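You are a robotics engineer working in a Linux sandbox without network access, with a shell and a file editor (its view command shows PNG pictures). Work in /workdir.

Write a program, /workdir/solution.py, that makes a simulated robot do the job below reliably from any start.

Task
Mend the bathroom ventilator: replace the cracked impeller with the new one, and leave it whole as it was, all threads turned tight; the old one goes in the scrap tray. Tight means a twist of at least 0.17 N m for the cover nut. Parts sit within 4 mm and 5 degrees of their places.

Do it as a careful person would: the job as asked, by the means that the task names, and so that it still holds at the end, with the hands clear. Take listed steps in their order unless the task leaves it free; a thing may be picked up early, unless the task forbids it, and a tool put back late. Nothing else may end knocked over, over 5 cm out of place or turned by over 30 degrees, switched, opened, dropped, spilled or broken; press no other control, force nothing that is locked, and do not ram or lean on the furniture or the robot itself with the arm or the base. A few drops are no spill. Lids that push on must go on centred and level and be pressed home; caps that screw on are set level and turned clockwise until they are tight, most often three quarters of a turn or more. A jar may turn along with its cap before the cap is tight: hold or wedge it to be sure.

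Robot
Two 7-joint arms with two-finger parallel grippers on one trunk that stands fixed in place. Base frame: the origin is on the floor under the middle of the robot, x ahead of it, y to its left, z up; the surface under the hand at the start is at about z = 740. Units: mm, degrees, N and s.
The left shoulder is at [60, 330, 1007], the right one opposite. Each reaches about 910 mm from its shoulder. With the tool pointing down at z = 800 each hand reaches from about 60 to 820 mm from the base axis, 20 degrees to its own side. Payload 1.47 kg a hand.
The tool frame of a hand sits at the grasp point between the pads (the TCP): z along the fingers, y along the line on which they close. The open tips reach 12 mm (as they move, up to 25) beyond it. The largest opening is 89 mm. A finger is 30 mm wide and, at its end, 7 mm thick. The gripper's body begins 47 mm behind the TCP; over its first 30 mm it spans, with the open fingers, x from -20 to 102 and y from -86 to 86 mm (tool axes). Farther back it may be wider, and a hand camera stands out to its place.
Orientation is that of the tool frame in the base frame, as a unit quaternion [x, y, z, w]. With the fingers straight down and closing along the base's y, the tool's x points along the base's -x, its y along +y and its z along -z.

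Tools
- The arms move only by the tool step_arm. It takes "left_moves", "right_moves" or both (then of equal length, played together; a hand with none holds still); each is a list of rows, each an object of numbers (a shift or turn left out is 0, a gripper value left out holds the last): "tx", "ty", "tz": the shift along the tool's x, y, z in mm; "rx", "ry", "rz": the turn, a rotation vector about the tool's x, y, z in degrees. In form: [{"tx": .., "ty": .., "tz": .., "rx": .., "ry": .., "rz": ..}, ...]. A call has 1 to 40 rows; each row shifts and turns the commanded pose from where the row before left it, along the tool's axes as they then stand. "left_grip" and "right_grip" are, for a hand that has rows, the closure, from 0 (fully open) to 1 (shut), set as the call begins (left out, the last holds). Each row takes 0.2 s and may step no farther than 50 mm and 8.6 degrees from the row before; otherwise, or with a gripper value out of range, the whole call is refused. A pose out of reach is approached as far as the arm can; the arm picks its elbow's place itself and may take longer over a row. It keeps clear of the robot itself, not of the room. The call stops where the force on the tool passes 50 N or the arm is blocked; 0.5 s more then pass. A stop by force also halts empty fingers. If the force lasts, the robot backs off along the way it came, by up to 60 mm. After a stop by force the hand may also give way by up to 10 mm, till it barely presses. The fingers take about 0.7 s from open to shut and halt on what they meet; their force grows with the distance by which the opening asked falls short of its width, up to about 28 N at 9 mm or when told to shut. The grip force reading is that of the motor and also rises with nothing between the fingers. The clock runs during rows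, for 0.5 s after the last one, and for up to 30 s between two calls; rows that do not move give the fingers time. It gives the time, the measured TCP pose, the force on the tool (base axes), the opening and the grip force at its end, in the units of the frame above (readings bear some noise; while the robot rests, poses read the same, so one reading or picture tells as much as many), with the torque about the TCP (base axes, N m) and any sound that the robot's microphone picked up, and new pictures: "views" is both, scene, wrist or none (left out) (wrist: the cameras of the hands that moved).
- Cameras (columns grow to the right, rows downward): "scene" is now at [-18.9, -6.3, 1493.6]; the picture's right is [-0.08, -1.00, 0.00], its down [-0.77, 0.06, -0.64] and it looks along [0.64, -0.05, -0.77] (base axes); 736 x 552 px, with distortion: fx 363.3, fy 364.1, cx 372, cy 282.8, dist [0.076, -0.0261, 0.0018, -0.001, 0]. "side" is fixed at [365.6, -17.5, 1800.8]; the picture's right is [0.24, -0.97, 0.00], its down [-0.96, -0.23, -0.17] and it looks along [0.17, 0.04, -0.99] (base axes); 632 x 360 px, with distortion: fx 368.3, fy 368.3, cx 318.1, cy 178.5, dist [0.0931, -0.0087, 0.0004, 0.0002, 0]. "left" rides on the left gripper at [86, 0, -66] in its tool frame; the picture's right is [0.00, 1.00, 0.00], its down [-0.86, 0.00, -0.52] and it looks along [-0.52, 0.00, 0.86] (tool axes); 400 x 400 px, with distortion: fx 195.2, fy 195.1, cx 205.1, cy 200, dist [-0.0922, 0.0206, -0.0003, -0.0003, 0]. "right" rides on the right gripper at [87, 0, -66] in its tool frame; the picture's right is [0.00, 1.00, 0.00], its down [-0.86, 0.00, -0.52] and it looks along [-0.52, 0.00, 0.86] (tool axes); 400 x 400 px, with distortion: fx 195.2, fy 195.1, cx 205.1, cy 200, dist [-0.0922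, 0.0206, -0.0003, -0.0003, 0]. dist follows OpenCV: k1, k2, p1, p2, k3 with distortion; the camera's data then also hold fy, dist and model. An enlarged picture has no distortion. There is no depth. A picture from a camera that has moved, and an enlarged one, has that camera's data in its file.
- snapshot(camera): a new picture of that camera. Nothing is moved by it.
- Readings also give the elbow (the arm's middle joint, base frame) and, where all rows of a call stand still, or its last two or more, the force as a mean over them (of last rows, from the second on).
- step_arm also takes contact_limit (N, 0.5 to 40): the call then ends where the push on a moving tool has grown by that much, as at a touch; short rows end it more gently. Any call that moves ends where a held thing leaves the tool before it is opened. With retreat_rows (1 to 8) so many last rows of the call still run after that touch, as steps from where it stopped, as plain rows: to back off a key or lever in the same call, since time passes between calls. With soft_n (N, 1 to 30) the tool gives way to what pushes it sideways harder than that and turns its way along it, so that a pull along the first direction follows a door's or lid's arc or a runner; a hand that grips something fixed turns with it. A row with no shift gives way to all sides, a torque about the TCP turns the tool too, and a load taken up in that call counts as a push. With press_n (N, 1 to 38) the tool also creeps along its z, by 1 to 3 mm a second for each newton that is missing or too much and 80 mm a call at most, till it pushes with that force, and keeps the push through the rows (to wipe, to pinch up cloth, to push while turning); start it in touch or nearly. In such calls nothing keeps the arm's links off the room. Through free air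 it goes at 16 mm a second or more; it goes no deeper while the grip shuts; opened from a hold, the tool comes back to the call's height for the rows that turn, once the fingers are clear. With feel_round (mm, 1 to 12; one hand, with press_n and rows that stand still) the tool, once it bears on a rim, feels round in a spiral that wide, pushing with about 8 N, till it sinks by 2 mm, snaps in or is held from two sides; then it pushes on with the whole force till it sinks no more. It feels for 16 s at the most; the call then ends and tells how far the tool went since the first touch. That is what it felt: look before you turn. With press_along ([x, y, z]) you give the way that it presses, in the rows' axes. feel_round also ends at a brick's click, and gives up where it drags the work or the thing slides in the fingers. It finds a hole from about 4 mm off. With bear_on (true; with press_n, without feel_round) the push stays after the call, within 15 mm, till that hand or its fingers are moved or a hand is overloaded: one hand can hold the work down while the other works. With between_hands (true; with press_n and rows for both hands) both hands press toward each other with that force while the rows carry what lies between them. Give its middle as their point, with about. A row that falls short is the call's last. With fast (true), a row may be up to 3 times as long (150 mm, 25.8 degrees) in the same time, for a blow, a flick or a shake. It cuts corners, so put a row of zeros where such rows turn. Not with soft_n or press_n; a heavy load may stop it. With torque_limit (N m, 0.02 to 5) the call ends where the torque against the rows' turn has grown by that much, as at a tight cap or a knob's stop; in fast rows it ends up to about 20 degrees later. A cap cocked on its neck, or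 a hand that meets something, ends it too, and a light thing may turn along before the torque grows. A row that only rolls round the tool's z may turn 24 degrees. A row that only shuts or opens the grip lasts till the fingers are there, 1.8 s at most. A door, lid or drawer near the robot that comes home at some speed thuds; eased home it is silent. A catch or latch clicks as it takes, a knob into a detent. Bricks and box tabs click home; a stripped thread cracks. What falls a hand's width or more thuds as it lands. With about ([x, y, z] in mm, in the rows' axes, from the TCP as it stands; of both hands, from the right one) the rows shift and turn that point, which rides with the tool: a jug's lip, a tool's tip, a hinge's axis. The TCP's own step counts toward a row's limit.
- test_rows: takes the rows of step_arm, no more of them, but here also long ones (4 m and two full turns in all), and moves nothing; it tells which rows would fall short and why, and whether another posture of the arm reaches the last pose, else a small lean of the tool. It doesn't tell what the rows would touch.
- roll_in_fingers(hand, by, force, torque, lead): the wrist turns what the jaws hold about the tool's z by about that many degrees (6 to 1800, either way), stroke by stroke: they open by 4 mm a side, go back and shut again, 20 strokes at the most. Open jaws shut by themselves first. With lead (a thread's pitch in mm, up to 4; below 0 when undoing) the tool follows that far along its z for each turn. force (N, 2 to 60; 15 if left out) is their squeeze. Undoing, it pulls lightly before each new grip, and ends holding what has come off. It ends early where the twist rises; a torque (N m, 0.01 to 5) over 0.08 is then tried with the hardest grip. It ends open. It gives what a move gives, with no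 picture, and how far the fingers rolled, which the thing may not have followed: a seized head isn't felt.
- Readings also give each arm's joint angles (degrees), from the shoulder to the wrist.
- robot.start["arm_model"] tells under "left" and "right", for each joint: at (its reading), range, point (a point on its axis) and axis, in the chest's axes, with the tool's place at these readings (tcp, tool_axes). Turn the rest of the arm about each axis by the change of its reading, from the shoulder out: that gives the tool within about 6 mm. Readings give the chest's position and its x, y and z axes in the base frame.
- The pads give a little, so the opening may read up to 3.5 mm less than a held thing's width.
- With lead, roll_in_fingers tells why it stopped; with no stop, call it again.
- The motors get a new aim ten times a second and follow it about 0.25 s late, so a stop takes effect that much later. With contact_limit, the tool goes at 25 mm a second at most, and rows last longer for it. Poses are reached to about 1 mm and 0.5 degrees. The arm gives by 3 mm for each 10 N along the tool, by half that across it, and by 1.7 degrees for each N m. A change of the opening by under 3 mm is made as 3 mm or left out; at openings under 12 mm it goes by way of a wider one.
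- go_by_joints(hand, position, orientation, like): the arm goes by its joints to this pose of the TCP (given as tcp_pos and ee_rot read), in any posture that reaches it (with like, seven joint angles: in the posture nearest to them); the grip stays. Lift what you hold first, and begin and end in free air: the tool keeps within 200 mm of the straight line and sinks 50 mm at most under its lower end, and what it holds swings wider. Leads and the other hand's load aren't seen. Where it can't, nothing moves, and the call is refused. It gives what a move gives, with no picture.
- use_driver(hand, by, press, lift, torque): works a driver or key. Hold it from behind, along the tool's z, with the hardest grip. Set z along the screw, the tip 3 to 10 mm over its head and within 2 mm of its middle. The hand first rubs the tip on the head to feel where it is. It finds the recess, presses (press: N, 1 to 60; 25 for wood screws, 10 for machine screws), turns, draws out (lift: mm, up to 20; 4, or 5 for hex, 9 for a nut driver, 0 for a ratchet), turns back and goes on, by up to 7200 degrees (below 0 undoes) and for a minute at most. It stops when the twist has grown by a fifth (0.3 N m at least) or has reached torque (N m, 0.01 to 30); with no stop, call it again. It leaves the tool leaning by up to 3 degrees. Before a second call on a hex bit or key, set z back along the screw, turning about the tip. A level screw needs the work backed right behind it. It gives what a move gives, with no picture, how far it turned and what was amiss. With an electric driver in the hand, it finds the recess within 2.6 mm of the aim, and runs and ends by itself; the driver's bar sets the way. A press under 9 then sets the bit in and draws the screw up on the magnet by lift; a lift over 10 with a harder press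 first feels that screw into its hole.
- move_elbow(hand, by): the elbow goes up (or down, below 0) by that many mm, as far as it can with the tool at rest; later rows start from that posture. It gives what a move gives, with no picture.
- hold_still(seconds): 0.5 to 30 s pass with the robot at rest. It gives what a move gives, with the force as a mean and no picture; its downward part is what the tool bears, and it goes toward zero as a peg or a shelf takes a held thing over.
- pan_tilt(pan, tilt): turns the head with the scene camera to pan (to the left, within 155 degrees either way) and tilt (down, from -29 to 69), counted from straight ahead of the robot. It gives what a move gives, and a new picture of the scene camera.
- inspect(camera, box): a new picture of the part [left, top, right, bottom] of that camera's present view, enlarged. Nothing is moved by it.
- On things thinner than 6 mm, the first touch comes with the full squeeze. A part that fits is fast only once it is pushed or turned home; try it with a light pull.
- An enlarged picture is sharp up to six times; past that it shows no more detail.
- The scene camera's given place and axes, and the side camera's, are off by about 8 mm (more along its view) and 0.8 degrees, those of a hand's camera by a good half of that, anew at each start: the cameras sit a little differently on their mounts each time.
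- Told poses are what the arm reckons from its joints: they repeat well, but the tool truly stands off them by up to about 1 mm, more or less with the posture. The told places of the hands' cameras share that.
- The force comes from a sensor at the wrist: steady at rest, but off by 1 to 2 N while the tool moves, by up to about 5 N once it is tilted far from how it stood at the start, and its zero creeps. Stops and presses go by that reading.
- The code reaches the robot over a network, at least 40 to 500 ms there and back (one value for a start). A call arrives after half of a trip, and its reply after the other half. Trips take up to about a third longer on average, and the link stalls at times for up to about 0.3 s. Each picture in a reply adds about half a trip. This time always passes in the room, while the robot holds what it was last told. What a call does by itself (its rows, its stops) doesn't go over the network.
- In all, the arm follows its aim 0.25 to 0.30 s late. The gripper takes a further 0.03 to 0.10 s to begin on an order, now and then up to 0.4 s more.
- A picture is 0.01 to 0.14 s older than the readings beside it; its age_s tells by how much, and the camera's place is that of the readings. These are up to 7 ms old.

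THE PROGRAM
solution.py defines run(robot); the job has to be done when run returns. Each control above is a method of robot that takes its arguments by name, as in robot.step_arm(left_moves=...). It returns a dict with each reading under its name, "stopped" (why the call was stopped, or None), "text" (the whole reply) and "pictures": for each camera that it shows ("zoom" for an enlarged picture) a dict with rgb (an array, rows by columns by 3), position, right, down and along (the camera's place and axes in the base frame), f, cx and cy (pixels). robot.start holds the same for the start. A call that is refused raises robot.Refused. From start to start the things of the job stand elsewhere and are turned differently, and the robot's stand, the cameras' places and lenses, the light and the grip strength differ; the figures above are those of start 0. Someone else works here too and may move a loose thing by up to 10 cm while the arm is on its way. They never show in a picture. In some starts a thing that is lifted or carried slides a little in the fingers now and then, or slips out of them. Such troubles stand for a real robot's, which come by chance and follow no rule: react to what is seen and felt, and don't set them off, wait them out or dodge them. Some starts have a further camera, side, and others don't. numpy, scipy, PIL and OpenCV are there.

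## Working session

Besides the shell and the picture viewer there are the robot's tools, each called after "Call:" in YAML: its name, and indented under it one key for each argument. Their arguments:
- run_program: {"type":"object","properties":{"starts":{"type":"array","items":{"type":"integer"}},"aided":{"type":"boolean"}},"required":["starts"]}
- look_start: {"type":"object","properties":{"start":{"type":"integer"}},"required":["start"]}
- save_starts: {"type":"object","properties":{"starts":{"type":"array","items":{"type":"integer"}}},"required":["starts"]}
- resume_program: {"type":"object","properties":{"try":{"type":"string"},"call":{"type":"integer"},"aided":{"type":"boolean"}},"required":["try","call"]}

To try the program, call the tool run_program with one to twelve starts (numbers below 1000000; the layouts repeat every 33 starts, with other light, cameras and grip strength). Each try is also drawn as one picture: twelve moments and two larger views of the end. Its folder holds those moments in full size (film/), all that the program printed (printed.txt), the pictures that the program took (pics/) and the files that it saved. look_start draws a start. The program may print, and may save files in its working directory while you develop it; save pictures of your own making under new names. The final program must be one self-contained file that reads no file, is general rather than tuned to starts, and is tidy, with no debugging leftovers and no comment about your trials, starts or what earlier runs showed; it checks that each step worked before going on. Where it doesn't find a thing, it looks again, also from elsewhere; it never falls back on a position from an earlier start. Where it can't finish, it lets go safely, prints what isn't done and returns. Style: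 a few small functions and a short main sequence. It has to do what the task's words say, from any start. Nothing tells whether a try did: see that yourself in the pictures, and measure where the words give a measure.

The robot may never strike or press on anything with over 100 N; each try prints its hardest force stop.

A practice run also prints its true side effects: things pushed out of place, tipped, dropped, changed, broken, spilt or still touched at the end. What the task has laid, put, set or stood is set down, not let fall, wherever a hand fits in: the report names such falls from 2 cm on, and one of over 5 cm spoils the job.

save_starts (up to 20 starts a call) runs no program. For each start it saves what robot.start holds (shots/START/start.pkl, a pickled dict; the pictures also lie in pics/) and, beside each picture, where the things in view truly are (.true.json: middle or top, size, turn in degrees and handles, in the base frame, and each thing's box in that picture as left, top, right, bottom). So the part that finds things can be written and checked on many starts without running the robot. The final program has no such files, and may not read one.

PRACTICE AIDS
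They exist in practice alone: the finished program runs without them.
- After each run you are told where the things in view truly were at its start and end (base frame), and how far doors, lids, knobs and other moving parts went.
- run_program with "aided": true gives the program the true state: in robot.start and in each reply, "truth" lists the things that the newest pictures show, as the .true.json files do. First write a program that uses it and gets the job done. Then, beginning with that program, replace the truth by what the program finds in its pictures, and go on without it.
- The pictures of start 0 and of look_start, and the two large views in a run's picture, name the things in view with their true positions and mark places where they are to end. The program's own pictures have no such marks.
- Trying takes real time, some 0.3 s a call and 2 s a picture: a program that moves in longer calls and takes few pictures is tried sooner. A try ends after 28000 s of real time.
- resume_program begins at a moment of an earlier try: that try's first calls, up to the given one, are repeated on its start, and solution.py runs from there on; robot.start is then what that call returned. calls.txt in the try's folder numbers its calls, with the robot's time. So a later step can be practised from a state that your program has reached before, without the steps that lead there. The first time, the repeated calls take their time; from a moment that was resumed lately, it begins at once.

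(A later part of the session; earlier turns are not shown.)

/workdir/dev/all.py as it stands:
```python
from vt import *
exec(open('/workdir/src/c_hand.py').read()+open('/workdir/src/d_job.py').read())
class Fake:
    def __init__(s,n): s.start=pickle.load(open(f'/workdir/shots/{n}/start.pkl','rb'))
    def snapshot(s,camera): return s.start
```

```bash
cd /workdir && cat src/c_hand.py src/d_job.py
```

```text
# ---------------------------------------------------------------- hands

TCP = frame(z=24, cant=180)
FULL_WIDTH = 88.8
CLEAR = BOARD + 135      # carrying height, over the studs
REACH = 700              # from the shoulder to the wrist, seen from above
WRIST = 247              # from the wrist to the fingertips
HOME, RIGHT_HOME = upright(420, 220, 1050, -160), upright(330, -280, 1000, 135)


class Hand:
    """One arm. Its poses are those of the part that it holds or is about to grasp."""

    def __init__(self, robot, side):
        self.robot, self.side, self.reply = robot, side, robot.start
        self.sign = 1 if side == "left" else -1
        self.shoulder = np.array([60, 330 * self.sign])
        self.mount = np.zeros(6)
        self.part = None
        self.shut = False
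        self.heard = ""
        self.set_hold(np.eye(4))

    def read(self, name):
        return np.array(self.reply[f"{self.side}_{name}"])

    def tips(self):
        tool = frame(*self.read("tcp_pos"))
        tool[:3, :3] = Rotation.from_quat(self.read("ee_rot")).as_matrix()
        return tool @ inv(TCP)

    def pose(self):
        pose = pose_of(self.tips() @ inv(self.hold))
        wrist = self.heading(pose) + self.sign * self.read("joint angles")[6]
        pose[3] = wrist + wrap(pose[3] - wrist)
        return pose

    def set_hold(self, hold):
        """Sets the fingertips' frame within the frame of the part."""
        self.hold = hold
        self.aim = self.pose()

    def heading(self, pose):
        return bearing(self.shoulder, pose)

    def overreach(self, pose):
        return norm(pose[:2] - self.shoulder) - REACH

    def rows(self, start, goal, step, turn_step):
        """The rows of step_arm that lead straight from one pose to another."""
        change = goal - start
        on_axis = np.allclose((frame(0, 0, 0, *start[3:]) @ self.hold)[:2, 2:], 0)
        rolls = np.allclose(change[[0, 1, 4, 5]], 0) and abs(change[2]) < abs(change[3]) / 300
        if not (on_axis and rolls):
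            turn_step = min(turn_step, 8.5)
        count = int(max(norm(change[:3]) / step, abs(change[3:]).sum() / turn_step)) + 1
        tools = [frame(*pose) @ self.hold @ TCP for pose in np.linspace(start, goal, count + 1)]
        for before, after in zip(tools, tools[1:]):
            row = inv(before) @ after
            values = np.r_[row[:3, 3], Rotation.from_matrix(row[:3, :3]).as_rotvec(degrees=True)]
            yield dict(zip(("tx", "ty", "tz", "rx", "ry", "rz"), values.round(5).tolist()))

    def move(self, *goals, step=36, turn_step=23.9, width=None, loaded=False, **options):
        """Goes through the goals, if loaded then on from its last aim; tells if it was stopped."""
        if width is not None:
            options[f"{self.side}_grip"] = 1 - width / FULL_WIDTH
            self.shut = width == 0
        path = [self.aim if loaded else self.pose(), *goals]
        rows = [row for a, b in zip(path, goals) for row in self.rows(a, b, step, turn_step)]
        for first in range(0, len(rows), 40):
            options[f"{self.side}_moves"] = rows[first:first + 40]
            self.reply = self.robot.step_arm(**options)
            self.heard += str([line for line in self.reply["text"].splitlines() if "heard" in line])
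            if self.reply["stopped"]:
                break
        self.aim = self.pose() if self.reply["stopped"] else goals[-1]
        if self.part and not self.grips(self.part):
            part, self.part = self.part, None
            part.pose, part.astray = self.aim, True
            raise Trouble(f"the {part.name} slipped out of the fingers")
        return bool(self.reply["stopped"])

    def grips(self, part):
        return abs(self.read("gripper_width") - part.width) < (10 if part.tipped else 5)

    def travel(self, goal, width=None):
        """Goes to the goal through free air."""
        goal, heading = np.array(goal), self.heading(goal)
        goal[3] = heading + wrap(goal[3] - heading)
        path = [goal]
        if norm((goal - self.aim)[[0, 1, 3, 4]]) > 15:
            path = [p + (CLEAR - p[2]) * UP for p in (self.aim, goal) if p[2] < CLEAR - 2] + path
        self.move(*path, width=width)
        if abs(self.pose() - goal).max() > 3 and not self.reply["stopped"]:
            self.move(goal)
        if abs(self.pose() - goal).max() > 4:
            raise Trouble(f"the {self.side} hand did not get to {goal[:3].round()}")

    def square_up(self):
        """Brings the elbow just inside the line from the shoulder to the hand."""
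        like, heading = self.read("joint angles"), self.heading(self.aim)
        like[::2] = -self.sign * heading - 8, 8, 0, self.sign * (self.aim[3] - heading)
        self.reply = self.robot.go_by_joints(
            hand=self.side, position=self.read("tcp_pos").tolist(),
            orientation=self.read("ee_rot").tolist(), like=like.tolist())

    def go_home(self):
        self.travel(pose_of(frame(*HOME) @ inv(self.hold)))
        self.square_up()

    def lower(self, goal, force=4):
        """Goes down to the goal gently; tells if it touched something."""
        return self.move(self.aim, goal, step=3.5, contact_limit=force)

    def release(self, rise):
        width, self.part = min(self.read("gripper_width") + 16, FULL_WIDTH), None
        self.move(self.aim, width=float(width), loaded=True)
        self.move(self.aim + 8 * UP, self.aim + rise * UP, loaded=True)

    def hidden(self, rear=-16):
        """Corners of the fingers (from x = rear on), their links and the palm."""
        half = self.read("gripper_width") / 2
        tip = 12.5 * ((half - 7) / 37.5) ** 2
        finger = np.r_[grid([rear, 17], [half, half + 11], [tip - 2]),
                       grid([rear, 18], [half, half + 18], [tip + 45])]
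        link = np.r_[finger[-4:], grid([rear, 15], [half, half + 35], [70])]
        palm = grid([-20, 41], [-55, 55], [76])
        shapes = [finger, link, finger * [1, -1, 1], link * [1, -1, 1], palm]
        return [apply(self.tips(), shape) for shape in shapes]

    def look(self, ignore=()):
        picture = self.robot.snapshot(camera=self.side)["pictures"][self.side]
        held = [hull(self.part, self.pose())] if self.part else []
        return View(picture, self.mount, [*self.hidden(), *held, *ignore])

    def look_closely(self, part, pose, margin=25):
        """An enlarged view of the part's expected place."""
        camera = View(self.robot.start["pictures"][self.side], self.mount)
        camera.place = self.tips() @ inv(Hand(self.robot, self.side).tips()) @ camera.place
        half = min((1.2 * part.extent() + margin) / camera.pixel_size(pose), 200)
        middle = np.clip(camera.project(pose[:3] + [0, 0, part.height]), half, 400 - half)
        box = np.r_[middle - half, middle + half].round().astype(int).tolist()
        picture = self.robot.inspect(camera=self.side, box=box)["pictures"]["zoom"]
        return View(picture, self.mount, self.hidden(rear=6))


def hull(part, pose):
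    outline = square if part.period else circle
    size = part.radius + 2
    return apply(frame(*pose), np.r_[outline(size, 0), outline(size, part.face[0, 2])][:, :3])


# ---------------------------------------------------------------- the job

STROKE = 310             # degrees of the wrist; the thread rises by 1 mm a turn
SNUG, TIGHT = 0.15, (0.2, 0.25, 0.3, 0.36)   # N m
SIDESTEPS = 0, -45, 90, 45   # turns of the hand to try where a neighbour is in the fingers' way
ANYHOW = 0.5             # the attitude of a tumbled part that is gripped as room allows
LOOKOUTS = [(560, 120), (440, 240), (520, -30), (560, 380)]
ROUND_VIEWS = [(-135, 0, 0, 30), (-60, -50, 50, 15), (30, -50, -50, 50), (110, 0, 0, 15)]


class Job:
    def __init__(self, robot):
        self.hand, self.helper = Hand(robot, "left"), Hand(robot, "right")
        self.nuts = [replace(NUT, name="near cover nut", seat=(-59, 59, 98, -90)),
                     replace(NUT, name="far cover nut", seat=(59, -59, 98, -90))]
        self.cover, self.filter, self.ring, self.cap = map(replace, (COVER, FILTER, RING, CAP))
        self.old, self.new, self.housing, self.tray = map(replace, (OLD, NEW, HOUSING, TRAY))
        self.fitted = {*self.nuts, self.cover, self.filter, self.ring, self.cap, self.old}
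        self.home = None   # where the housing belongs

    def seat_of(self, part):
        return pose_of(frame(*self.housing.pose) @ frame(*part.seat))

    def misfit(self, part):
        """How far the rim of a part that has just been set on is from where it should be."""
        offset = part.pose - self.seat_of(part) - part.proud * UP
        return norm(offset[:3]) + np.radians(norm(offset[4:])) * part.radius

    def berth(self):
        """The nearest pose of the housing at which the upright hand reaches both nuts."""
        far = self.seat_of(self.nuts[1])
        way = (self.hand.shoulder - far[:2]) / norm(self.hand.shoulder - far[:2])
        return self.housing.pose + upright(*way * max(self.hand.overreach(far) + 10, 0), 0)

    def off_centre(self, pose):
        return abs(apply(inv(frame(*self.housing.pose)), pose[:3])[:2]).max()

    def cramped(self, part, pose):
        """Whether a small part is so near the housing's wall that the hand fits one way only."""
        return part.tumbles() and 75 < self.off_centre(pose) < 140

    # ------------------------------------------------------------ finding

    def look_from(self, place, turn, ignore=()):
        tips = frame(*place, self.hand.heading(place) + turn)
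        self.hand.travel(pose_of(tips @ inv(self.hand.hold)))
        return self.hand.look(ignore)

    def spot_small(self, part, lookout):
        """About where a nut or the cap is, whatever it lies on, or None."""
        twins = [hull(nut, nut.pose) for nut in self.nuts if part in self.nuts and nut is not part]
        views = [self.look_from(lookout, turn, twins) for turn in range(-150, 151, 75)]
        offsets = np.arange(-300, 300, 4)
        places = grid(lookout[0] + offsets, lookout[1] + offsets, np.arange(TABLE, CLEAR, 6))
        middle = find_speck(views, part, places)
        if middle is None or self.hand.overreach(middle) > 150:
            return None
        return upright(*middle[:2], max(middle[2] - 11, TABLE), part.pose[3])

    def spot_large(self, part, lookout):
        """The part's likeliest pose in a wide picture, or None."""
        view, (x, y) = self.look_from(lookout, -150), lookout[:2]
        turn = (*part.seat, 0)[3] if part.pose is None else part.pose[3]
        loose = part.width and part not in self.fitted
        best, least = None, 0.7 * part.plain
        for z in [BOARD + part.seat[2]] + [BOARD, TABLE] * loose:
            pose, score = detect(view, part, upright(x, y, z, turn), 400, part.period / 2)
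            borne = not loose or (z > BOARD) == (self.off_centre(pose) < 75)
            if score > least and borne and self.hand.overreach(pose) < 150:
                best, least = upright(*pose[:2], z, pose[3]), score
        return best

    def guesses(self, part):
        """Where the part may be: where it last was, then wherever it shows from some lookout."""
        lookouts = [(*place, 1060) for place in LOOKOUTS]
        if part.pose is not None:
            lookouts.insert(0, (*np.clip(part.pose[:2], (380, 0), (600, 420)), 980))
        if not part.astray:
            yield part.pose
        spot = self.spot_small if part.tumbles() else self.spot_large
        for lookout in lookouts:
            if (pose := spot(part, lookout)) is not None:
                yield pose
        raise Trouble(f"the {part.name} is not to be seen")

    def sight(self, part, turn, back=48):
        """Measures a large part's pose from beside it, whatever the hand holds."""
        for x, y, _, own_turn, *_ in self.guesses(part):
            self.hand.travel(pose_of(frame(x, y, CLEAR + 15, turn) @ frame(-back)))
            guess = upright(x, y, BOARD + part.seat[2], own_turn)
            if (pose := recognise(self.hand.look(), part, guess)) is not None:
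                part.pose, part.astray = pose, False
                return

    def sight_ventilator(self, turn=-90):
        """Measures the housing's pose; if someone has moved it, it belongs in the new place."""
        expected = self.housing.pose
        if self.cover in self.fitted:
            self.sight(self.cover, turn)
            self.follow_cover()
        else:
            self.sight(self.housing, turn, 160 if self.hand.part is self.cover else 48)
        if self.off_centre(expected) > 22:
            self.home = self.home + self.housing.pose - expected

    def follow_cover(self):
        self.housing.pose = pose_of(frame(*self.cover.pose) @ inv(frame(*self.cover.seat)))
        self.housing.astray = False

    def survey(self):
        """Finds the ventilator, and learns from views round it how the camera is mounted."""
        hand, views = self.hand, []
        self.helper.square_up()
        self.helper.travel(RIGHT_HOME, width=0)
        hand.go_home()
        self.sight(self.cover, -135)
        for turn, *offset in ROUND_VIEWS:
            hand.travel(pose_of(frame(*self.cover.pose[:2], CLEAR, turn) @ frame(*offset)))
            view = hand.look()
            if (pose := recognise(view, self.cover, self.cover.pose)) is not None:
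                views.append((view, refine(view, self.cover, pose)))
        if len(views) < 3:
            raise Trouble("the cover does not show from all sides")
        hand.mount, self.cover.pose = calibrate(views, self.cover)
        self.follow_cover()
        self.home = self.housing.pose
        for part in self.fitted:
            part.pose = self.seat_of(part)
        for part in (self.new, self.tray):
            part.pose, part.astray = next(self.guesses(part)), False

    def facing(self, part, pose):
        """A pose of the part that looks the same but is turned to suit the arm."""
        heading, turn = self.hand.heading(pose), pose[3]
        outward = bearing(self.housing.pose, pose)
        if self.off_centre(pose) > 75:
            outward -= wrap(outward - self.housing.pose[3], 90)
        if self.cramped(part, pose):
            turn = outward
        elif part not in self.fitted and self.hand.overreach(pose) > 0:
            turn = heading
        elif part not in self.fitted:
            turn = outward if 20 < self.off_centre(pose) < 180 else turn
            turn += SIDESTEPS[part.misses % len(SIDESTEPS)]
        change = heading + np.clip(wrap(turn - heading), -155, 155) - pose[3]
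        if part.period:
            change -= wrap(change, part.period)
        return pose_of(frame(*pose) @ frame(turn=change))

    def hold_for(self, part, pose, goal):
        """How to hold the part: set out from a near wall, or leaning to reach farther."""
        if self.cramped(part, pose):
            return frame(*part.grip) @ frame(x=10)
        beyond = max(self.hand.overreach(end) for end in (pose, goal) if end is not None)
< truncated lines 307-331 >
...mbles() else 1) / 3:
            part.tip(quarters)
            for z in (-9, 0, 9):
                pose, score = detect(view, part, guess + z * UP, 18, 180 if part.tipped else 6)
                results.append((score, quarters, pose))
        _, quarters, pose = max(results, key=lambda result: result[0])
        part.tip(quarters)
        return upright(*pose[:4])

    def measure(self, part, guess):
        pose = recognise(self.hand.look_closely(part, guess), part, guess, 18)
        part.astray = pose is None
        if not part.astray:
            part.pose = pose
        return not part.astray

    def free_place(self, part):
        """A place near the ventilator where the picture shows bare, flat ground all round."""
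        x, y = self.berth()[:2]
        lookout = x - 210, y + 150
        self.hand.travel(upright(*lookout, 1090, self.hand.heading(lookout) - 155))
        xs, ys = np.arange(-400, 140, 2), np.arange(-160, 520, 2)
        offsets, places = grid(xs, ys), grid(x + xs, y + ys)
        room = free_room(self.hand.look(), x + xs, y + ys)
        spare = room - max(part.radius + 14, 38, 32 - part.grip[1])
        usable = (room > part.radius + 2) & (abs(offsets).max(1) > 185) & (places[:, 0] > 330)
        usable &= offsets[:, 1] < (370 if part.tipped else 450)
        usable &= norm(places - self.hand.shoulder, axis=1) < REACH - 30
        if not usable.any():
            raise Trouble(f"there is no room for the {part.name}")
        cost = norm(offsets, axis=1) + np.maximum(np.minimum(2 * spare, 60), -200 * spare)
        for tall, swing in ((self.cover, (135, 245)), (self.housing, (165, 355))):
            gap = (abs(places - tall.pose[:2]) - swing).max(1)
            cost += 50 * part.tipped * np.maximum(-gap, 0)
        best = np.where(usable, cost, np.inf).argmin()
        return upright(*places[best], BOARD, 90 if part.tipped else part.seat[3])

    # ------------------------------------------------------------ handling

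    def straddle(self, part):
        """Brings the open fingers down round the part."""
        hand = self.hand
        hand.travel(part.pose + 30 * UP)
        if hand.lower(hand.aim - 30 * UP) and hand.aim[2] > part.pose[2] + 3 + 2 * part.misses:
            hand.move(hand.aim + 30 * UP)
            part.astray, part.misses = True, part.misses + 1
            raise Trouble(f"the fingers met something at the {part.name}")

    def grasp(self, part):
        self.straddle(part)
        self.hand.move(self.hand.aim, width=0)
        if not self.hand.grips(part):
            part.astray = True
            raise Trouble(f"the fingers missed the {part.name}")

    def lift(self, part):
        """Lifts the gripped part without force, up to carrying height."""
        hand = self.hand
        hand.part, part.misses = part, 0
        self.fitted.discard(part)
        if hand.move(hand.aim + 25 * UP, step=5, contact_limit=7, loaded=True):
            hand.lower(hand.aim - 25 * UP, 8)
            hand.release(40)
            if norm((part.pose - self.seat_of(part))[:2]) < 5:
                self.fitted.add(part)
            raise Trouble(f"the {part.name} is stuck")
        hand.move(hand.aim + max(CLEAR - hand.aim[2], 0) * UP)

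    def check_hold(self, part):
        """Looks at how the part sits in the fingers, and keeps the part at the hand's aim."""
        hand, aim = self.hand, self.hand.aim
        if not part.tipped and self.measure(part, hand.pose()):
            hand.set_hold(inv(frame(*part.pose)) @ hand.tips())
        hand.move(aim)

    def set_down(self, part, place):
        hand = self.hand
        hand.travel(place + 35 * UP)
        self.check_hold(part)
        if not hand.lower(hand.aim - 55 * UP, 3) or hand.aim[2] > place[2] + 6 + 4 * part.misses:
            hand.move(hand.aim + 60 * UP)
            part.misses += 1
            raise Trouble(f"the {part.name} found no flat ground")
        x, y, z, turn = hand.pose()[:4]
        part.pose, part.astray = upright(x, y, place[2] if z > BOARD - 4.5 else TABLE, turn), False
        hand.release(50)

    def stand_up(self, part):
        """Sets a tumbled part on free ground; if it lies square, tips it up quarter by quarter."""
        hand = self.hand
        hand.go_home()
        self.set_down(part, self.free_place(part))
        hand.set_hold(frame(7.5, 0, -2.5))
        above, part.astray = part.pose + 22 * UP, True
        while part.tipped in (1, 2) and not hand.move(above + 55 * LEAN, contact_limit=10):
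            hand.lower(part.pose + part.middle() * UP + 55 * LEAN)
            hand.move(hand.aim, width=0)
            hand.move(above + 55 * LEAN, above - 25 * LEAN, contact_limit=10)
            hand.lower(hand.aim - 14 * UP, 3)
            hand.move(hand.aim, width=part.width + 14, loaded=True)
            part.tip(part.tipped - 1)
        hand.move(hand.aim + 25 * UP, part.pose + 70 * UP)

    def feel_into(self, part, seat):
        """Lowers the part into its seat; while it stands on a rim, tries spots on a spiral."""
        hand, spread = self.hand, (1.3, 0.9) if part.radius > 20 else (0.65, 0.65)
        for count in range(16):
            offset = count ** 0.5 * np.array([np.cos(2.4 * count), np.sin(2.4 * count)]) * spread
            spot = pose_of(frame(*seat) @ frame(*offset))
            over = [hand.aim + 3 * UP, spot + (hand.aim[2] + 3 - spot[2]) * UP] if count else []
            hand.move(hand.aim, *over, spot - 4 * UP, step=2.5, contact_limit=5, loaded=count > 0)
            if hand.aim[2] < seat[2] + part.proud + 2.5:
                return
        hand.move(seat + 45 * UP, step=10)
        raise Trouble(f"the {part.name} did not go into its seat")

    def settle(self):
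        """Moves the held part round a small circle, so that no side of it stays up on a rim."""
        middle = self.hand.aim - UP
        path = [middle + upright(*point) for point in circle(2, 0, count=10)[:, :3]]
        self.hand.move(*path, *path, middle, loaded=True)

    def slide(self, goal):
        """Slides the closed ventilator by the cover's knob, with its weight taken off."""
        hand, cover = self.hand, self.cover
        for tolerance in (2.5, 2.5, 4, 8):
            self.sight_ventilator()
            if norm((self.housing.pose - goal)[[0, 1, 3]]) < tolerance:
                return
            self.locate(cover)
            self.grasp(cover)
            end = pose_of(frame(*goal) @ frame(*cover.seat))
            hand.move(hand.aim + 6 * UP, step=2, loaded=True)
            hand.move(end + 6 * UP, step=4, turn_step=1, contact_limit=15, loaded=True)
            hand.move(hand.aim + (end - hand.aim) * UP, step=2, loaded=True)
            cover.pose = hand.pose()
            self.follow_cover()
            hand.release(40)
        raise Trouble("the ventilator does not slide to its place")

    # ------------------------------------------------------------ nuts

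    def strokes(self, nut, way):
        """Grips the nut anew and yields the end of the stroke; way is 1 to undo, -1 to do up."""
        hand, bottom = self.hand, BOARD + nut.seat[2]
        self.draw_near()
        height = np.clip(nut.pose[2] - bottom, 0, nut.proud)
        nut.pose, nut.astray = self.seat_of(nut) + height * UP, False
        self.locate(nut)
        self.straddle(nut)
        turn = hand.heading(nut.pose) - way * STROKE / 2
        for _ in range(nut.proud + (4 if way > 0 else 12)):
            first = upright(*nut.pose[:3], turn)
            hand.move(upright(*first[:3], hand.aim[3]), first, width=nut.width + 12, loaded=True)
            hand.move(first, width=0)
            if not hand.grips(nut):
                break
            nut.pose[2] = np.clip(nut.pose[2] + way * STROKE / 360, bottom, bottom + nut.proud)
            yield upright(*nut.pose[:3], turn + way * STROKE)
        raise Trouble(f"the {nut.name} does not follow its thread")

    def unscrew(self, nut):
        """Turns the nut till a light pull lifts it."""
        hand = self.hand
        for end in self.strokes(nut, 1):
            hand.move(end, loaded=True)
            if end[2] >= BOARD + nut.seat[2] + nut.proud:
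                hand.move(end + 6 * UP, step=1.2, contact_limit=4, loaded=True)
                if hand.aim[2] > end[2] + 3:
                    return

    def tighten(self, nut):
        """Runs the nut down till it is snug, then twists it as hard as the grip allows."""
        hand, torques = self.hand, []
        for end in self.strokes(nut, -1):
            if torques:
                end = hand.aim - 30 * TURN
                if hand.move(end, turn_step=3.5, torque_limit=torques.pop(), loaded=True):
                    break
            elif hand.move(end, torque_limit=SNUG, loaded=True):
                torques = list(TIGHT)
        hand.release(50)
        if not self.measure(nut, nut.pose) or nut.pose[2] > self.seat_of(nut)[2] + 3:
            raise Trouble(f"the {nut.name} is not down on the cover")

    # ------------------------------------------------------------ cap

    def pull_off(self, cap):
        """Pulls the gripped cap off its shaft while the other hand holds the housing down."""
        hand, helper = self.hand, self.helper
        slant = 10 * frame(turn=hand.heading(cap.pose))[:2, 0]   # a loaded arm pulls inwards
        corner = pose_of(frame(*self.housing.pose) @ frame(-44, -44, 60, 135, 0, -38))
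        aside = corner + upright(-70, -70, 80)
        try:
            helper.travel(aside)
            helper.move(corner + 15 * UP)
            if not helper.lower(corner - 6 * UP):
                raise Trouble("the right hand did not reach the housing")
            down = (helper.tips() @ TCP)[:3, :3].T @ (-0.19, -0.19, -0.96)
            helper.move(*[helper.aim] * 4, press_n=30, press_along=down.tolist(), bear_on=True)
            hand.move(hand.aim + upright(*slant, 35), step=2.5, loaded=True)
        finally:
            helper.move(helper.aim + 50 * UP, step=12, loaded=True)
            helper.move(aside, RIGHT_HOME)

    def press_home(self, cap):
        hand = self.hand
        self.locate(cap)
        hand.set_hold(frame(z=cap.height))
        hand.travel(cap.pose + 12 * UP, width=0)
        touched = hand.lower(hand.aim - 18 * UP)
        for force in (20, 28, 38):
            if touched and "snap" not in hand.heard:
                hand.move(*[hand.aim] * 3, press_n=force, loaded=True)
        hand.move(hand.aim + 45 * UP, step=12, loaded=True)
        if "snap" not in hand.heard:
            raise Trouble("the cap did not snap home")

    # ------------------------------------------------------------ steps

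    def pick_up(self, part, goal):
        """Gets the part into the hand, the right way up."""
        for _ in range(4):
            if self.hand.part is not part:
                self.take(part, goal)
            if not part.tipped:
                return
            self.stand_up(part)
        raise Trouble(f"the {part.name} does not stay upright")

    def take(self, part, goal):
        if part in self.fitted and part in self.nuts:
            self.unscrew(part)
        else:
            if part in self.fitted:
                self.sight_ventilator(part.seat[3])
                part.pose, part.astray = self.seat_of(part), False
            self.locate(part, goal)
            self.grasp(part)
            if part in self.fitted and part is self.cap:
                self.pull_off(part)
        self.lift(part)

    def get_ready(self):
        """Lets go of what the hand does not carry, and straightens a twisted arm."""
        hand = self.hand
        if not hand.part:
            if hand.shut:
                hand.release(40)
            hand.set_hold(np.eye(4))
            if abs(hand.read("joint angles")[2]) > 35:
                hand.go_home()

    def draw_near(self):
        """Brings the far nut within reach, moving the new impeller out of the way."""
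        self.sight_ventilator()
        if norm(self.berth() - self.housing.pose) > 7:
            if self.new not in self.fitted and abs(self.new.pose - self.berth())[:2].max() < 150:
                self.take_off(self.new)
            self.slide(self.berth())

    def push_back(self):
        self.sight_ventilator()
        self.slide(self.home)

    def take_off(self, part):
        place = self.free_place(part)
        self.pick_up(part, place)
        self.set_down(part, place)

    def scrap(self, part):
        self.pick_up(part, self.tray.pose)
        turn = self.hand.heading(self.tray.pose)
        self.sight(self.tray, turn, 90)
        self.set_down(part, upright(*self.tray.pose[:2], BOARD + 4, turn))
        self.sight(self.tray, turn)
        if not self.measure(part, part.pose) or norm((part.pose - self.tray.pose)[:3]) > 25:
            raise Trouble(f"the {part.name} is not in the tray")

    def put_on(self, part):
        hand = self.hand
        self.pick_up(part, self.seat_of(part))
        self.sight_ventilator(self.seat_of(part)[3])
        seat = self.seat_of(part)
        hand.travel(seat + 45 * UP)
        self.check_hold(part)
        hand.heard = ""
        self.feel_into(part, seat)
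        if part is self.ring:
            self.settle()
        part.pose = seat + part.proud * UP
        hand.release(50)
        if not self.measure(part, part.pose) or self.misfit(part) > part.play:
            part.play += 1
            raise Trouble(f"the {part.name} does not sit right")
        if part is self.cover:
            part.seat = pose_of(inv(frame(*self.housing.pose)) @ frame(*part.pose))
        self.fitted.add(part)

    def stand_clear(self):
        """Sets down what the hand still holds, and takes it away from the work."""
        if self.hand.part:
            self.take_off(self.hand.part)
            self.get_ready()
        self.hand.travel(HOME)


def describe(step, *parts):
    return " ".join([step.__name__.replace("_", " "), *(part.name for part in parts)])


def attempt(job, step, *parts):
    """Runs a step until it works, five times at the most; tells if it did."""
    for _ in range(5):
        try:
            job.get_ready()
            step(*parts)
            return True
        except (Trouble, job.hand.robot.Refused) as trouble:
            print(f"{describe(step, *parts)}: {trouble}")
    return False


def run(robot):
    job = Job(robot)
    stack = [job.cover, job.filter, job.ring]
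    steps = [(job.survey,), (job.draw_near,)]
    steps += [(job.take_off, part) for part in [*job.nuts, *stack, job.cap]]
    steps += [(job.scrap, job.old), (job.put_on, job.new)]
    steps += [(job.put_on, job.cap), (job.press_home, job.cap)]
    steps += [(job.put_on, part) for part in reversed(stack)]
    steps += [(step, nut) for step in (job.put_on, job.tighten) for nut in job.nuts]
    steps += [(job.push_back,)]
    while steps and attempt(job, *steps[0]):
        steps.pop(0)
    attempt(job, job.stand_clear)
    if steps:
        print("Not done:", ", ".join(describe(*step) for step in steps))
```

Call:
resume_program:
  try: "040_start501"
  call: 243
  aided: true

```text
start 501: the program ran to its end; ended at 783 s after 126 calls; force stops 0; side effects: xf case is still touched; picture: runs/045_start501/film.png
truly, at the start (base frame, mm): new impeller middle [518.0, 65.0, 762.0], turned -136.0 degrees; inlet ring middle [695.0, 140.0, 814.0], turned -90.0 degrees; dust filter middle [695.0, 140.0, 829.0], turned -90.0 degrees; louvred cover middle [695.0, 140.0, 836.0], turned -90.0 degrees; cover nut middle [636.0, 199.0, 855.0], turned -90.0 degrees; cover nut middle [754.0, 81.0, 855.0], turned -90.0 degrees; scrap top [605.0, -200.0, 753.0], turned -90.0 degrees; scrap tray middle [605.0, -200.0, 762.0], turned -90.0 degrees; letter box lock of flat 7 middle [462.0, -460.0, 990.0], turned to 0.0 degrees (shut 0.0, open 90.0); letter box door of flat 7 middle [562.0, -446.0, 1007.0], turned to 0.0 degrees (shut 0.0, open 88.0); letter flap of flat 7 middle [562.0, -446.0, 1040.0], turned to -0.0 degrees (shut 0.0, open 80.0); letter box lock of flat 5 middle [462.0, -460.0, 1115.0], turned to 0.0 degrees (shut 0.0, open 90.0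); letter box door of flat 5 middle [562.0, -446.0, 1132.0], turned to 0.0 degrees (shut 0.0, open 88.0); letter box door of flat 8 middle [292.0, -446.0, 1007.0], turned to 0.0 degrees (shut 0.0, open 88.0); letter flap of flat 8 middle [292.0, -446.0, 1040.0], turned to -0.0 degrees (shut 0.0, open 80.0); letter flap of flat 5 middle [562.0, -446.0, 1165.0], turned to -0.0 degrees (shut 0.0, open 80.0)
truly, at the end (base frame, mm): new impeller middle [651.0, 156.0, 784.0], turned 89.0 degrees; inlet ring middle [402.0, 328.0, 749.0], turned -90.0 degrees; dust filter middle [615.0, 431.0, 759.0], turned -90.0 degrees; louvred cover middle [395.0, 155.0, 767.0], turned -90.0 degrees; spinner cap middle [629.0, 186.0, 788.0], turned -92.0 degrees; cover nut middle [637.0, 342.0, 757.0], turned 44.0 degrees; cover nut middle [570.0, 342.0, 757.0], turned -12.0 degrees; cracked impeller middle [609.0, -204.0, 766.0], turned -179.0 degrees; scrap top [605.0, -200.0, 753.0], turned -90.0 degrees; ventilator housing middle [651.0, 151.0, 807.0], turned -90.0 degrees; work board middle [665.0, 140.0, 744.0], turned -90.0 degrees; letter box door of flat 8 middle [292.0, -446.0, 1007.0], turned to 0.0 degrees (shut 0.0, open 88.0); letter flap of flat 8 middle [292.0, -446.0, 1040.0], turned to -0.0 degrees (shut 0.0, open 80.0); letter box door of flat 6 middle [292.0, -446.0, 1132.0], turned to 0.0 degrees (shut 0.0, open 88.0); letter flap of flat 6 middle [292.0, -446.0, 1165.0], turned to -0.0 degrees (shut 0.0, open 80.0); letter box lock of flat 7 middle [462.0, -460.0, 990.0], turned to 0.0 degrees (shut 0.0, open 90.0)
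truly, parts that move: letter box lock of flat 7 turns from 0 (shut) to 90 (open) degrees: 0 at the start, 0 to 0 on the way, 0 at the end; letter box door of flat 7 turns from 0 (shut) to 88 (open) degrees: 0 at the start, 0 to 0 on the way, 0 at the end; letter flap of flat 7 turns from 0 (shut) to 80 (open) degrees: -0 at the start, -0 to -0 on the way, -0 at the end; letter box lock of flat 5 turns from 0 (shut) to 90 (open) degrees: 0 at the start, 0 to 0 on the way, 0 at the end; letter box door of flat 5 turns from 0 (shut) to 88 (open) degrees: 0 at the start, 0 to 0 on the way, 0 at the end; letter box door of flat 8 turns from 0 (shut) to 88 (open) degrees: 0 at the start, 0 to 0 on the way, 0 at the end; letter flap of flat 8 turns from 0 (shut) to 80 (open) degrees: -0 at the start, -0 to -0 on the way, -0 at the end; letter flap of flat 5 turns from 0 (shut) to 80 (open) degrees: -0 at the start, -0 to -0 on the way, -0 at the end
take off spinner cap: the fingers met something at the spinner cap
take off spinner cap: the left hand did not get to [631. 177. 794.]
take off spinner cap: the left hand did not get to [631. 179. 799.]
take off spinner cap: the left hand did not get to [631. 177. 797.]
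take off spinner cap: the left hand did not get to [630. 178. 797.]
cap [-20, 25, 884] False
```

```bash
cd /workdir && sed -n 148,185p src/d_job.py; cat dev/r.sh dev/l.sh dev/ov.py
```

```text
        return pose_of(frame(*pose) @ frame(turn=change))

    def hold_for(self, part, pose, goal):
        """How to hold the part: set out from a near wall, or leaning to reach farther."""
        if self.cramped(part, pose):
            return frame(*part.grip) @ frame(x=10)
        beyond = max(self.hand.overreach(end) for end in (pose, goal) if end is not None)
        lean = np.arcsin(np.clip((beyond + 10) / WRIST, 0.375, 0.55)) if beyond > 0 else 0
        return frame(*part.grip) @ frame(z=12 * np.tan(lean), lean=np.degrees(lean))

    def locate(self, part, goal=None):
        """Measures the part's pose from close above, with the hand set to take it to the goal."""
        hand = self.hand
        for count, guess in enumerate(self.guesses(part)):
            part.tip(0)
            hand.set_hold(self.hold_for(part, guess, goal))
            guess = self.facing(part, guess + 70 * count * (part in self.nuts) * TURN)
            hand.travel(guess + 50 * UP, width=part.width + 16)
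            if part.astray and part not in self.fitted:
                guess = self.how_it_lies(part, guess)
                if part.tipped and (part.misses or self.off_centre(guess) < 140):
                    part.pose = upright(*guess[:3], hand.aim[3])
                    part.tip(ANYHOW)
                    return
                hand.travel(guess + 50 * UP)
            if self.measure(part, guess):
                return

    def how_it_lies(self, part, guess):
        """Finds which way up and how high a strayed part lies; gives a better guess."""
        view, results = self.hand.look_closely(part, guess, 85 if part.tumbles() else 25), []
        for quarters in np.arange(7 if part.tumbles() else 1) / 3:
            part.tip(quarters)
            for z in (-9, 0, 9):
                pose, score = detect(view, part, guess + z * UP, 18, 180 if part.tipped else 6)
                results.append((score, quarters, pose))
        _, quarters, pose = max(results, key=lambda result: result[0])
        part.tip(quarters)
#!/bin/bash
# r.sh prefix : short report of each run
cd /workdir; for d in runs/$1*; do echo "== $d  $(tail -1 $d/log.txt)"; grep -E "leant|blocked|out of reach|thud|crack" $d/log.txt | grep -v "^[DS]" | sed -E 's/\|e .*\|q//' | cut -c1-220 | head -5; grep -E "^[XC]" $d/log.txt; grep feel_into $d/log.txt | awk '{if($2!=p+1)printf " | "; printf "."; p=$2}'; echo; done
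#!/bin/bash
# l.sh run from to [kinds] [cols]
cd /workdir; awk -v a=$2 -v b=$3 -v k="^[${4:-MDSX}]" '$1~k && $2>=a && $2<=b' $(ls -d runs/$1 2>/dev/null || ls -d runs/$1* | head -1)/log.txt | sed -E 's/(^| )-?0\.0( |$)/ 0 /g; s/(^| )-?0\.0( |$)/ 0 /g; s/ tilt 0 yaw/ yaw/; s/ [0-9.]*s$//; s/in row ([0-9]+) \((left|right) hand\): the/r\1/; s/on the tool changed by as much as//' | sed -E "${Q:-s/\|q [-0-9 ]+//}" | sed -E "s,^M ([0-9]+) [0-9]+ ([lr]) [a-z_]*/,\1\2 ," | cut -c1-${5:-190}
# ov.py run call call ... : overlays of logged detections
from all import *
PARTS={p.name:p for p in (NUT,COVER,FILTER,RING,CAP,NEW,OLD,HOUSING,TRAY)}
def case(run,n):
    d=sorted(glob.glob(f"/workdir/runs/{run.rstrip(chr(47))}*"),key=len)[0]
    place,clear,name,guess,a,k,pose,truth,idx=pickle.load(open(f'{d}/d{int(n):03d}.pkl','rb'))
    v=View({**idx[1],'rgb':cv2.imdecode(idx[0],1)} if type(idx)==tuple else pic(sorted([f for f in glob.glob(f'{d}/pics/*.png') if '/000_' not in f],key=lambda f:int(f.split('/')[-1].split('_')[0]))[idx]),np.zeros(6));v.place=place;v.clear=cv2.imdecode(clear,0)
    return v,PARTS[name.replace('near ','').replace('far ','')],guess,a,k,pose,truth
if __name__=='__main__':
    ims=[]
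    for n in sys.argv[2:]:
        v,part,guess,a,k,pose,truth=case(sys.argv[1],n);ims.append(draw(v,part,pose,n))
    sheet(ims,min(len(ims),4),400)
```

```bash
cd /workdir; dev/l.sh 045_start501 243 400 MDSX 200 | head -70; ls runs/045_start501/film | head -20
```

```text
S 243 prep [] real 724
S 243 drop ['spinner cap'] real 724
244l travel @ 711.3 429.9 798.6 45.0 -0.1 -0.2 |e 1.0 -0.2 -0.4 -0.3 |F 0.3 -0.1 -0.1 |T 0.00 |w 38.0 
D 245 spinner cap 0.88 710.1 431.1 749.0 45.3 0 0 |d -0.2 1.0 0 0 0 0 |free -0.2 -0.2 -0.4 0 0 0 |true 710 432 757 yaw -90.0 err 0.1 -0.9 0.7
246l travel @ 709.1 431.7 778.5 45.5 -0.2 0.2 |e -1.1 0.6 -0.5 0.3 |F 0.2 0 -0.6 |T 0.01 |w 38.0 
247l lower @ 710.5 430.2 749.1 45.0 0.2 -0.2 |e 0.4 -0.9 0.1 -0.3 |F 0.3 -0.1 -0.4 |T 0.01 |w 38.0 
248l grasp @ 710.4 431.3 749.4 45.5 -0.2 0.2 |e 0.2 0.2 0.4 0.3 |F 0.2 0 -0.2 |T 0.01 |w 22.0 
249l lift @ 710.1 431.4 774.8 45.5 -0.2 0.2 |e -0.1 0.3 0.8 0.3 |F 0.4 0 -0.5 |T 0.00 |w 22.0 
250l lift @ 710.0 430.9 883.5 45.5 0.1 -0.2 |e -0.2 -0.2 -0.5 0.3 |F 0.3 0 -0.3 |T 0.01 |w 22.0 
251l travel @ 628.7 181.9 884.3 44.8 -0.1 0.3 |e -2.0 1.1 0.3 -0.4 |F 0.4 0.1 0 |T -0.01 |w 22.0 
M 252 502 l drop @ 630.6 180.4 883.5 45.3 0.3 0 |e -0.1 -0.4 -0.5 0.1 |F 0.2 0 -0.5 |T 0.01 |w 30.0 ['heard: thud']
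S 252 take_off ['spinner cap'] real 744
253l travel @ 440.2 307.0 1089.3 -158.8 0.2 0.3 |e -0.1 1.2 -0.7 -0.2 |F 0.3 0 -0.6 |T 0.00 |w 30.0 
255l travel @ 600.2 181.8 981.9 -165.4 -0.2 -0.1 |e 0.2 1.0 1.9 0 |F 0.2 0 -0.3 |T -0.01 |w 30.0 
257l travel @ 600.2 179.7 978.5 -90.6 -0.1 -0.1 |e 0.2 -1.0 -1.5 -0.2 |F 0.4 0 -0.6 |T 0.00 |w 30.0 
259l travel @ 600.3 180.7 980.4 -15.2 0.1 -0.2 |e 0.3 0 0.4 0.3 |F 0.3 -0.1 -0.4 |T 0.01 |w 30.0 
261l travel @ 600.1 181.3 980.7 59.7 0.2 0.1 |e 0.1 0.6 0.7 0.2 |F 0.4 0 -0.3 |T 0.00 |w 30.0 
263l travel @ 600.0 180.9 978.8 134.2 0 -0.1 |e 0 0.2 -1.2 -0.3 |F 0.4 -0.2 -0.4 |T 0.01 |w 30.0 
D 264 speck spinner cap 629.6 184.7 786.8 [([629.0, 187.0, 789.0], 120)] 0.2 s.
265l travel @ 629.2 184.2 826.1 125.9 0.1 0.3 |e -0.4 -0.6 0.3 -0.1 |F 0.2 -0.1 -0.2 |T 0.00 |w 38.0 
D 266 spinner cap 0.35 629.9 182.7 774.7 125.9 1.3 -3.0 |d 0.3 -2.1 7.9 0 1.3 -3.0 |free 0 0.1 0.1 0 0 0 |true 629 187 789 tilt 120 yaw -90.0 err 0.7 -4.7 -5.6
D 266 spinner cap 0.35 624.1 194.4 790.3 125.9 9.4 -7.3 |d -5.5 9.6 14.5 0 9.4 -7.3 |free -4.3 7.9 11.5 0 4.2 -1.5 |true 629 187 789 tilt 120 yaw -90.0 err -5.0 5.6 9.9
D 266 spinner cap 0.41 620.8 198.7 797.8 125.9 10.1 -1.3 |d -8.8 13.9 13.0 0 10.1 -1.3 |free -2.4 4.5 5.8 0 3.6 -4.2 |true 629 187 789 tilt 120 yaw -90.0 err -7.4 10.3 17.4
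D 266 spinner cap*30 0.33 633.8 178.2 766.8 39.2 0 0 |d 4.2 -6.5 0 -86.8 0 0 |free -1.2 5.9 11.8 27.7 -0.6 -18.4 |true 629 187 789 tilt 120 yaw -90.0 err 4.8 -8.8 -12.0
D 266 spinner cap*30 0.31 629.3 183.9 775.8 163.2 0 0 |d -0.3 -0.8 0 37.2 0 0 |free 1.4 -2.5 0 -11.1 -11.1 6.9 |true 629 187 789 tilt 120 yaw -90.0 err 0.3 -3.1 -3.0
D 266 spinner cap*30 0.32 627.3 188.7 784.8 160.3 0 0 |d -2.3 4.0 0 34.4 0 0 |free -7.7 6.4 16.1 -36.5 -18.8 17.3 |true 629 187 789 tilt 120 yaw -90.0 err -1.7 1.7 6.1
D 266 spinner cap*60 0.23 636.2 181.4 766.8 253.2 0 0 |d 6.6 -3.3 0 127.3 0 0 |free -8.0 11.0 21.3 -8.2 -9.2 2.5 |true 629 187 789 tilt 120 yaw -90.0 err 7.2 -5.6 -11.2
D 266 spinner cap*60 0.24 631.7 186.6 775.8 249.8 0 0 |d 2.1 1.8 0 123.8 0 0 |free -0.4 0.4 1.3 -1.1 1.2 1.8 |true 629 187 789 tilt 120 yaw -90.0 err 2.7 -0.4 -2.2
D 266 spinner cap*60 0.24 633.3 186.6 778.6 241.0 -0.5 16.0 |d 3.7 1.9 -6.2 115.0 -0.5 16.0 |free 0.5 -0.4 0.1 -1.9 -0.3 3.2 |true 629 187 789 tilt 120 yaw -90.0 err 1.6 1.0 0.1
D 266 spinner cap*90 0.24 637.9 183.3 766.8 45.2 0 0 |d 8.3 -1.5 0 -80.8 0 0 |free 0 1.5 7.3 -10.3 6.8 -1.0 |true 629 187 789 tilt 120 yaw -90.0 err 8.9 -3.7 -11.2
D 266 spinner cap*90 0.24 629.0 184.2 775.8 149.7 0 0 |d -0.6 -0.5 0 23.8 0 0 |free -6.3 8.5 14.9 -8.0 1.4 7.9 |true 629 187 789 tilt 120 yaw -90.0 err 0 -2.8 -2.2
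D 266 spinner cap*90 0.23 625.8 190.1 784.8 137.8 0 0 |d -3.8 5.4 0 11.8 0 0 |free -5.6 8.7 11.7 -3.9 7.5 0.7 |true 629 187 789 tilt 120 yaw -90.0 err -3.2 3.1 6.8
D 266 spinner cap*120 0.00 629.6 184.7 766.8 125.9 0 0 |d 0 0 0 0 0 0 |free  |true 629 187 789 tilt 120 yaw -90.0 err 0.6 -2.3 -11.2
D 266 spinner cap*120 0.29 630.0 184.9 775.8 71.5 0 0 |d 0.4 0.2 0 -54.4 0 0 |free 0.5 0.5 2.9 -7.9 0 -11.3 |true 629 187 789 tilt 120 yaw -90.0 err 1.0 -2.1 -2.2
D 266 spinner cap*120 0.39 631.3 185.7 784.8 126.7 0 0 |d 1.7 1.0 0 0.7 0 0 |free -6.0 4.5 17.0 18.8 -7.7 19.8 |true 629 187 789 tilt 120 yaw -90.0 err 2.3 -1.3 6.8
D 266 spinner cap*150 0.27 634.1 167.5 769.1 132.6 -0.7 21.5 |d 4.5 -17.2 2.3 6.6 -0.7 21.5 |free 1.7 -1.2 -3.0 -11.1 -3.6 -5.3 |true 629 187 789 tilt 120 yaw -90.0 err 7.8 -16.8 -10.4
D 266 spinner cap*150 0.20 638.7 181.2 775.8 145.5 0 0 |d 9.1 -3.6 0 19.6 0 0 |free -4.7 7.7 12.6 -17.5 -1.1 0.2 |true 629 187 789 tilt 120 yaw -90.0 err 9.7 -5.8 -2.9
D 266 spinner cap*150 0.27 633.3 182.6 784.8 150.3 0 0 |d 3.7 -2.1 0 24.3 0 0 |free -2.7 5.4 13.9 4.4 -14.4 2.2 |true 629 187 789 tilt 120 yaw -90.0 err 4.3 -4.4 6.1
D 266 spinner cap*180 0.25 637.7 171.3 774.2 125.9 -5.4 -4.2 |d 8.1 -13.5 7.4 0 -5.4 -4.2 |free -0.1 0 0.1 0 -0.1 0.3 |true 629 187 789 tilt 120 yaw -90.0 err 7.7 -15.5 -6.1
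D 266 spinner cap*180 0.35 635.5 172.0 775.8 125.9 0 0 |d 5.9 -12.7 0 0 0 0 |free 0.1 -0.1 -0.2 0 -3.3 0.8 |true 629 187 789 tilt 120 yaw -90.0 err 6.5 -15.0 -4.4
D 266 spinner cap*180 0.30 631.8 178.0 784.8 125.9 0 0 |d 2.2 -6.8 0 0 0 0 |free 4.6 -5.9 -9.5 0 -3.7 -1.8 |true 629 187 789 tilt 120 yaw -90.0 err 2.8 -9.0 4.5
267l travel @ 620.7 199.4 848.1 125.9 -0.3 0 |e -0.2 0.7 0.3 -0.1 |F 0.3 0 -0.3 |T 0.00 |w 38.0 
D 268 spinner cap 0.18 621.8 197.5 797.8 125.9 0 0 |d 1.0 -1.2 0 0 0 0 |free 1.8 -3.2 -4.0 0 -2.0 3.4 |true 629 187 789 tilt 120 yaw -90.0 err -7.2 10.5 17.5
D 268 spinner cap 0.29 621.5 198.1 796.1 125.9 11.2 0.3 |d 0.7 -0.5 4.3 0 11.2 0.3 |free 0.2 -0.3 -0.4 0 -0.1 0.2 |true 629 187 789 tilt 120 yaw -90.0 err -6.4 9.8 15.7
D 268 spinner cap 0.25 615.6 205.1 808.4 125.9 7.0 -0.6 |d -5.3 6.4 4.6 0 7.0 -0.6 |free 0 -0.2 -0.2 0 -0.6 0.3 |true 629 187 789 tilt 120 yaw -90.0 err -12.9 17.2 28.1
D 268 spinner cap 0.22 622.1 197.8 798.6 125.9 -6.8 -8.9 |d 1.3 -0.9 0.9 0 -2.8 -8.9 |free -0.1 0.3 0.3 0 0.3 0 |true 629 187 789 tilt 120 yaw -90.0 err -8.6 10.8 18.2
D 268 spinner cap 0.29 621.4 198.2 796.3 125.9 11.2 0.5 |d 0.6 -0.5 -1.5 0 7.2 0.5 |free 0.2 -0.3 -0.5 0 -0.1 0.1 |true 629 187 789 tilt 120 yaw -90.0 err -6.5 9.9 15.9
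D 268 spinner cap 0.25 623.7 201.3 803.0 125.9 4.5 -14.6 |d 2.9 2.7 5.2 0 4.5 -10.6 |free 0 0 0 0 0 -0.1 |true 629 187 789 tilt 120 yaw -90.0 err -6.7 12.5 22.4
D 268 spinner cap 0.27 622.9 195.6 794.4 125.9 6.8 1.8 |d 2.1 -3.1 -3.4 0 6.8 -2.2 |free 0.6 -0.9 -1.3 0 -0.6 0.5 |true 629 187 789 tilt 120 yaw -90.0 err -5.2 7.9 14.0
269l travel @ 560.7 119.4 1056.9 -172.9 -0.2 -0.1 |e 0.7 -0.6 -0.1 -0.1 |F 0.3 0.2 -0.4 |T 0.00 |w 38.0 
271l travel @ 559.7 119.0 1056.0 -97.5 -0.1 -0.2 |e -0.3 -1.0 -1.0 0.2 |F 0.4 0 -0.6 |T 0.00 |w 38.0 
273l travel @ 560.0 120.1 1056.8 -22.8 0 -0.2 |e 0 0.1 -0.2 -0.1 |F 0.4 0 -0.5 |T 0.01 |w 38.0 
275l travel @ 559.7 120.5 1056.8 52.2 0.1 0.1 |e -0.3 0.5 -0.2 0 |F 0.1 0.1 -0.5 |T 0.01 |w 38.0 
277l travel @ 559.9 120.1 1057.0 127.3 0.1 -0.2 |e -0.1 0.1 0 0.1 |F 0.2 0.3 -0.4 |T 0.00 |w 38.0 
D 278 speck spinner cap 630.0 186.3 783.3 [([629.0, 187.0, 789.0], 120)] 0.3 s.
279l travel @ 630.8 186.1 822.2 124.1 -0.1 0.1 |e 0.8 -0.2 -0.1 0 |F 0.3 0.1 -0.3 |T 0.00 |w 38.0 
D 280 spinner cap 0.35 631.3 183.8 775.6 124.0 1.5 -13.0 |d 1.3 -2.5 12.3 0 1.5 -13.0 |free -5.2 7.3 10.2 0 5.3 6.6 |true 629 187 789 tilt 120 yaw -90.0 err 0.8 -4.5 -4.9
D 280 spinner cap 0.36 630.3 180.0 772.3 124.0 0 0 |d 0.3 -6.3 0 0 0 0 |free -0.2 5.6 5.6 0 3.3 -12.1 |true 629 187 789 tilt 120 yaw -90.0 err 1.3 -7.0 -8.0
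D 280 spinner cap 0.41 621.2 201.2 799.1 124.0 14.0 -7.2 |d -8.8 14.9 17.8 0 14.0 -7.2 |free -0.1 0.3 0.3 0 0.2 -0.1 |true 629 187 789 tilt 120 yaw -90.0 err -7.5 11.8 18.6
D 280 spinner cap*30 0.26 635.1 174.7 763.3 13.0 0 0 |d 5.1 -11.6 0 -111.0 0 0 |free 2.6 -2.6 0.8 4.0 12.3 -13.8 |true 629 187 789 tilt 120 yaw -90.0 err 6.1 -12.3 -15.5
D 280 spinner cap*30 0.28 627.3 188.4 782.9 65.9 -16.8 2.3 |d -2.7 2.1 10.6 -58.1 -16.8 2.3 |free -0.1 0.6 0.9 1.0 0.3 -0.6 |true 629 187 789 tilt 120 yaw -90.0 err -0.1 3.9 3.7
D 280 spinner cap*30 0.24 630.0 188.6 781.3 97.0 0 0 |d 0 2.4 0 -27.1 0 0 |free -2.9 9.1 13.9 43.6 -9.9 -18.9 |true 629 187 789 tilt 120 yaw -90.0 err 1.0 1.6 2.5
D 280 spinner cap*60 0.25 633.8 174.7 763.3 129.8 0 0 |d 3.8 -11.6 0 5.8 0 0 |free 0.6 -1.2 -1.5 0.1 -1.8 0.2 |true 629 187 789 tilt 120 yaw -90.0 err 4.8 -12.3 -14.7
D 280 spinner cap*60 0.25 631.4 180.0 772.3 130.0 0 0 |d 1.4 -6.3 0 6.0 0 0 |free 3.4 -7.5 -12.2 0 -1.7 0.1 |true 629 187 789 tilt 120 yaw -90.0 err 2.4 -7.0 -5.7
D 280 spinner cap*60 0.20 629.1 189.7 781.3 248.4 0 0 |d -0.9 3.5 0 124.4 0 0 |free 2.1 -1.5 -0.9 -4.2 0.3 9.5 |true 629 187 789 tilt 120 yaw -90.0 err 0.1 2.7 3.3
D 280 spinner cap*90 0.25 633.9 174.7 763.3 141.0 0 0 |d 3.9 -11.5 0 17.0 0 0 |free -2.9 5.8 11.7 7.4 -6.4 -3.6 |true 629 187 789 tilt 120 yaw -90.0 err 4.9 -12.3 -14.7
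D 280 spinner cap*90 0.30 622.2 191.3 791.1 137.6 0.7 16.7 |d -7.8 5.0 18.8 13.6 0.7 16.7 |free -0.9 1.1 1.5 -1.7 1.1 0.4 |true 629 187 789 tilt 120 yaw -90.0 err -4.5 6.6 12.6
D 280 spinner cap*90 0.27 622.5 192.6 791.5 135.6 1.3 11.5 |d -7.5 6.3 10.2 11.5 1.3 11.5 |free -5.4 2.9 5.1 -4.3 9.6 16.1 |true 629 187 789 tilt 120 yaw -90.0 err -4.8 6.9 13.3
D 280 spinner cap*120 0.00 630.0 186.3 763.3 124.0 0 0 |d 0 0 0 0 0 0 |free  |true 629 187 789 tilt 120 yaw -90.0 err 1.0 -0.7 -14.7
D 280 spinner cap*120 0.26 631.6 182.3 772.3 72.3 0 0 |d 1.6 -4.0 0 -51.8 0 0 |free -1.1 3.2 6.8 -8.3 0.2 -12.0 |true 629 187 789 tilt 120 yaw -90.0 err 2.6 -4.7 -5.7
00_0s.png
01_41s.png
02_86s.png
03_112s.png
04_146s.png
05_184s.png
06_258s.png
07_325s.png
08_404s.png
09_498s.png
10_702s.png
11_783s.png
```

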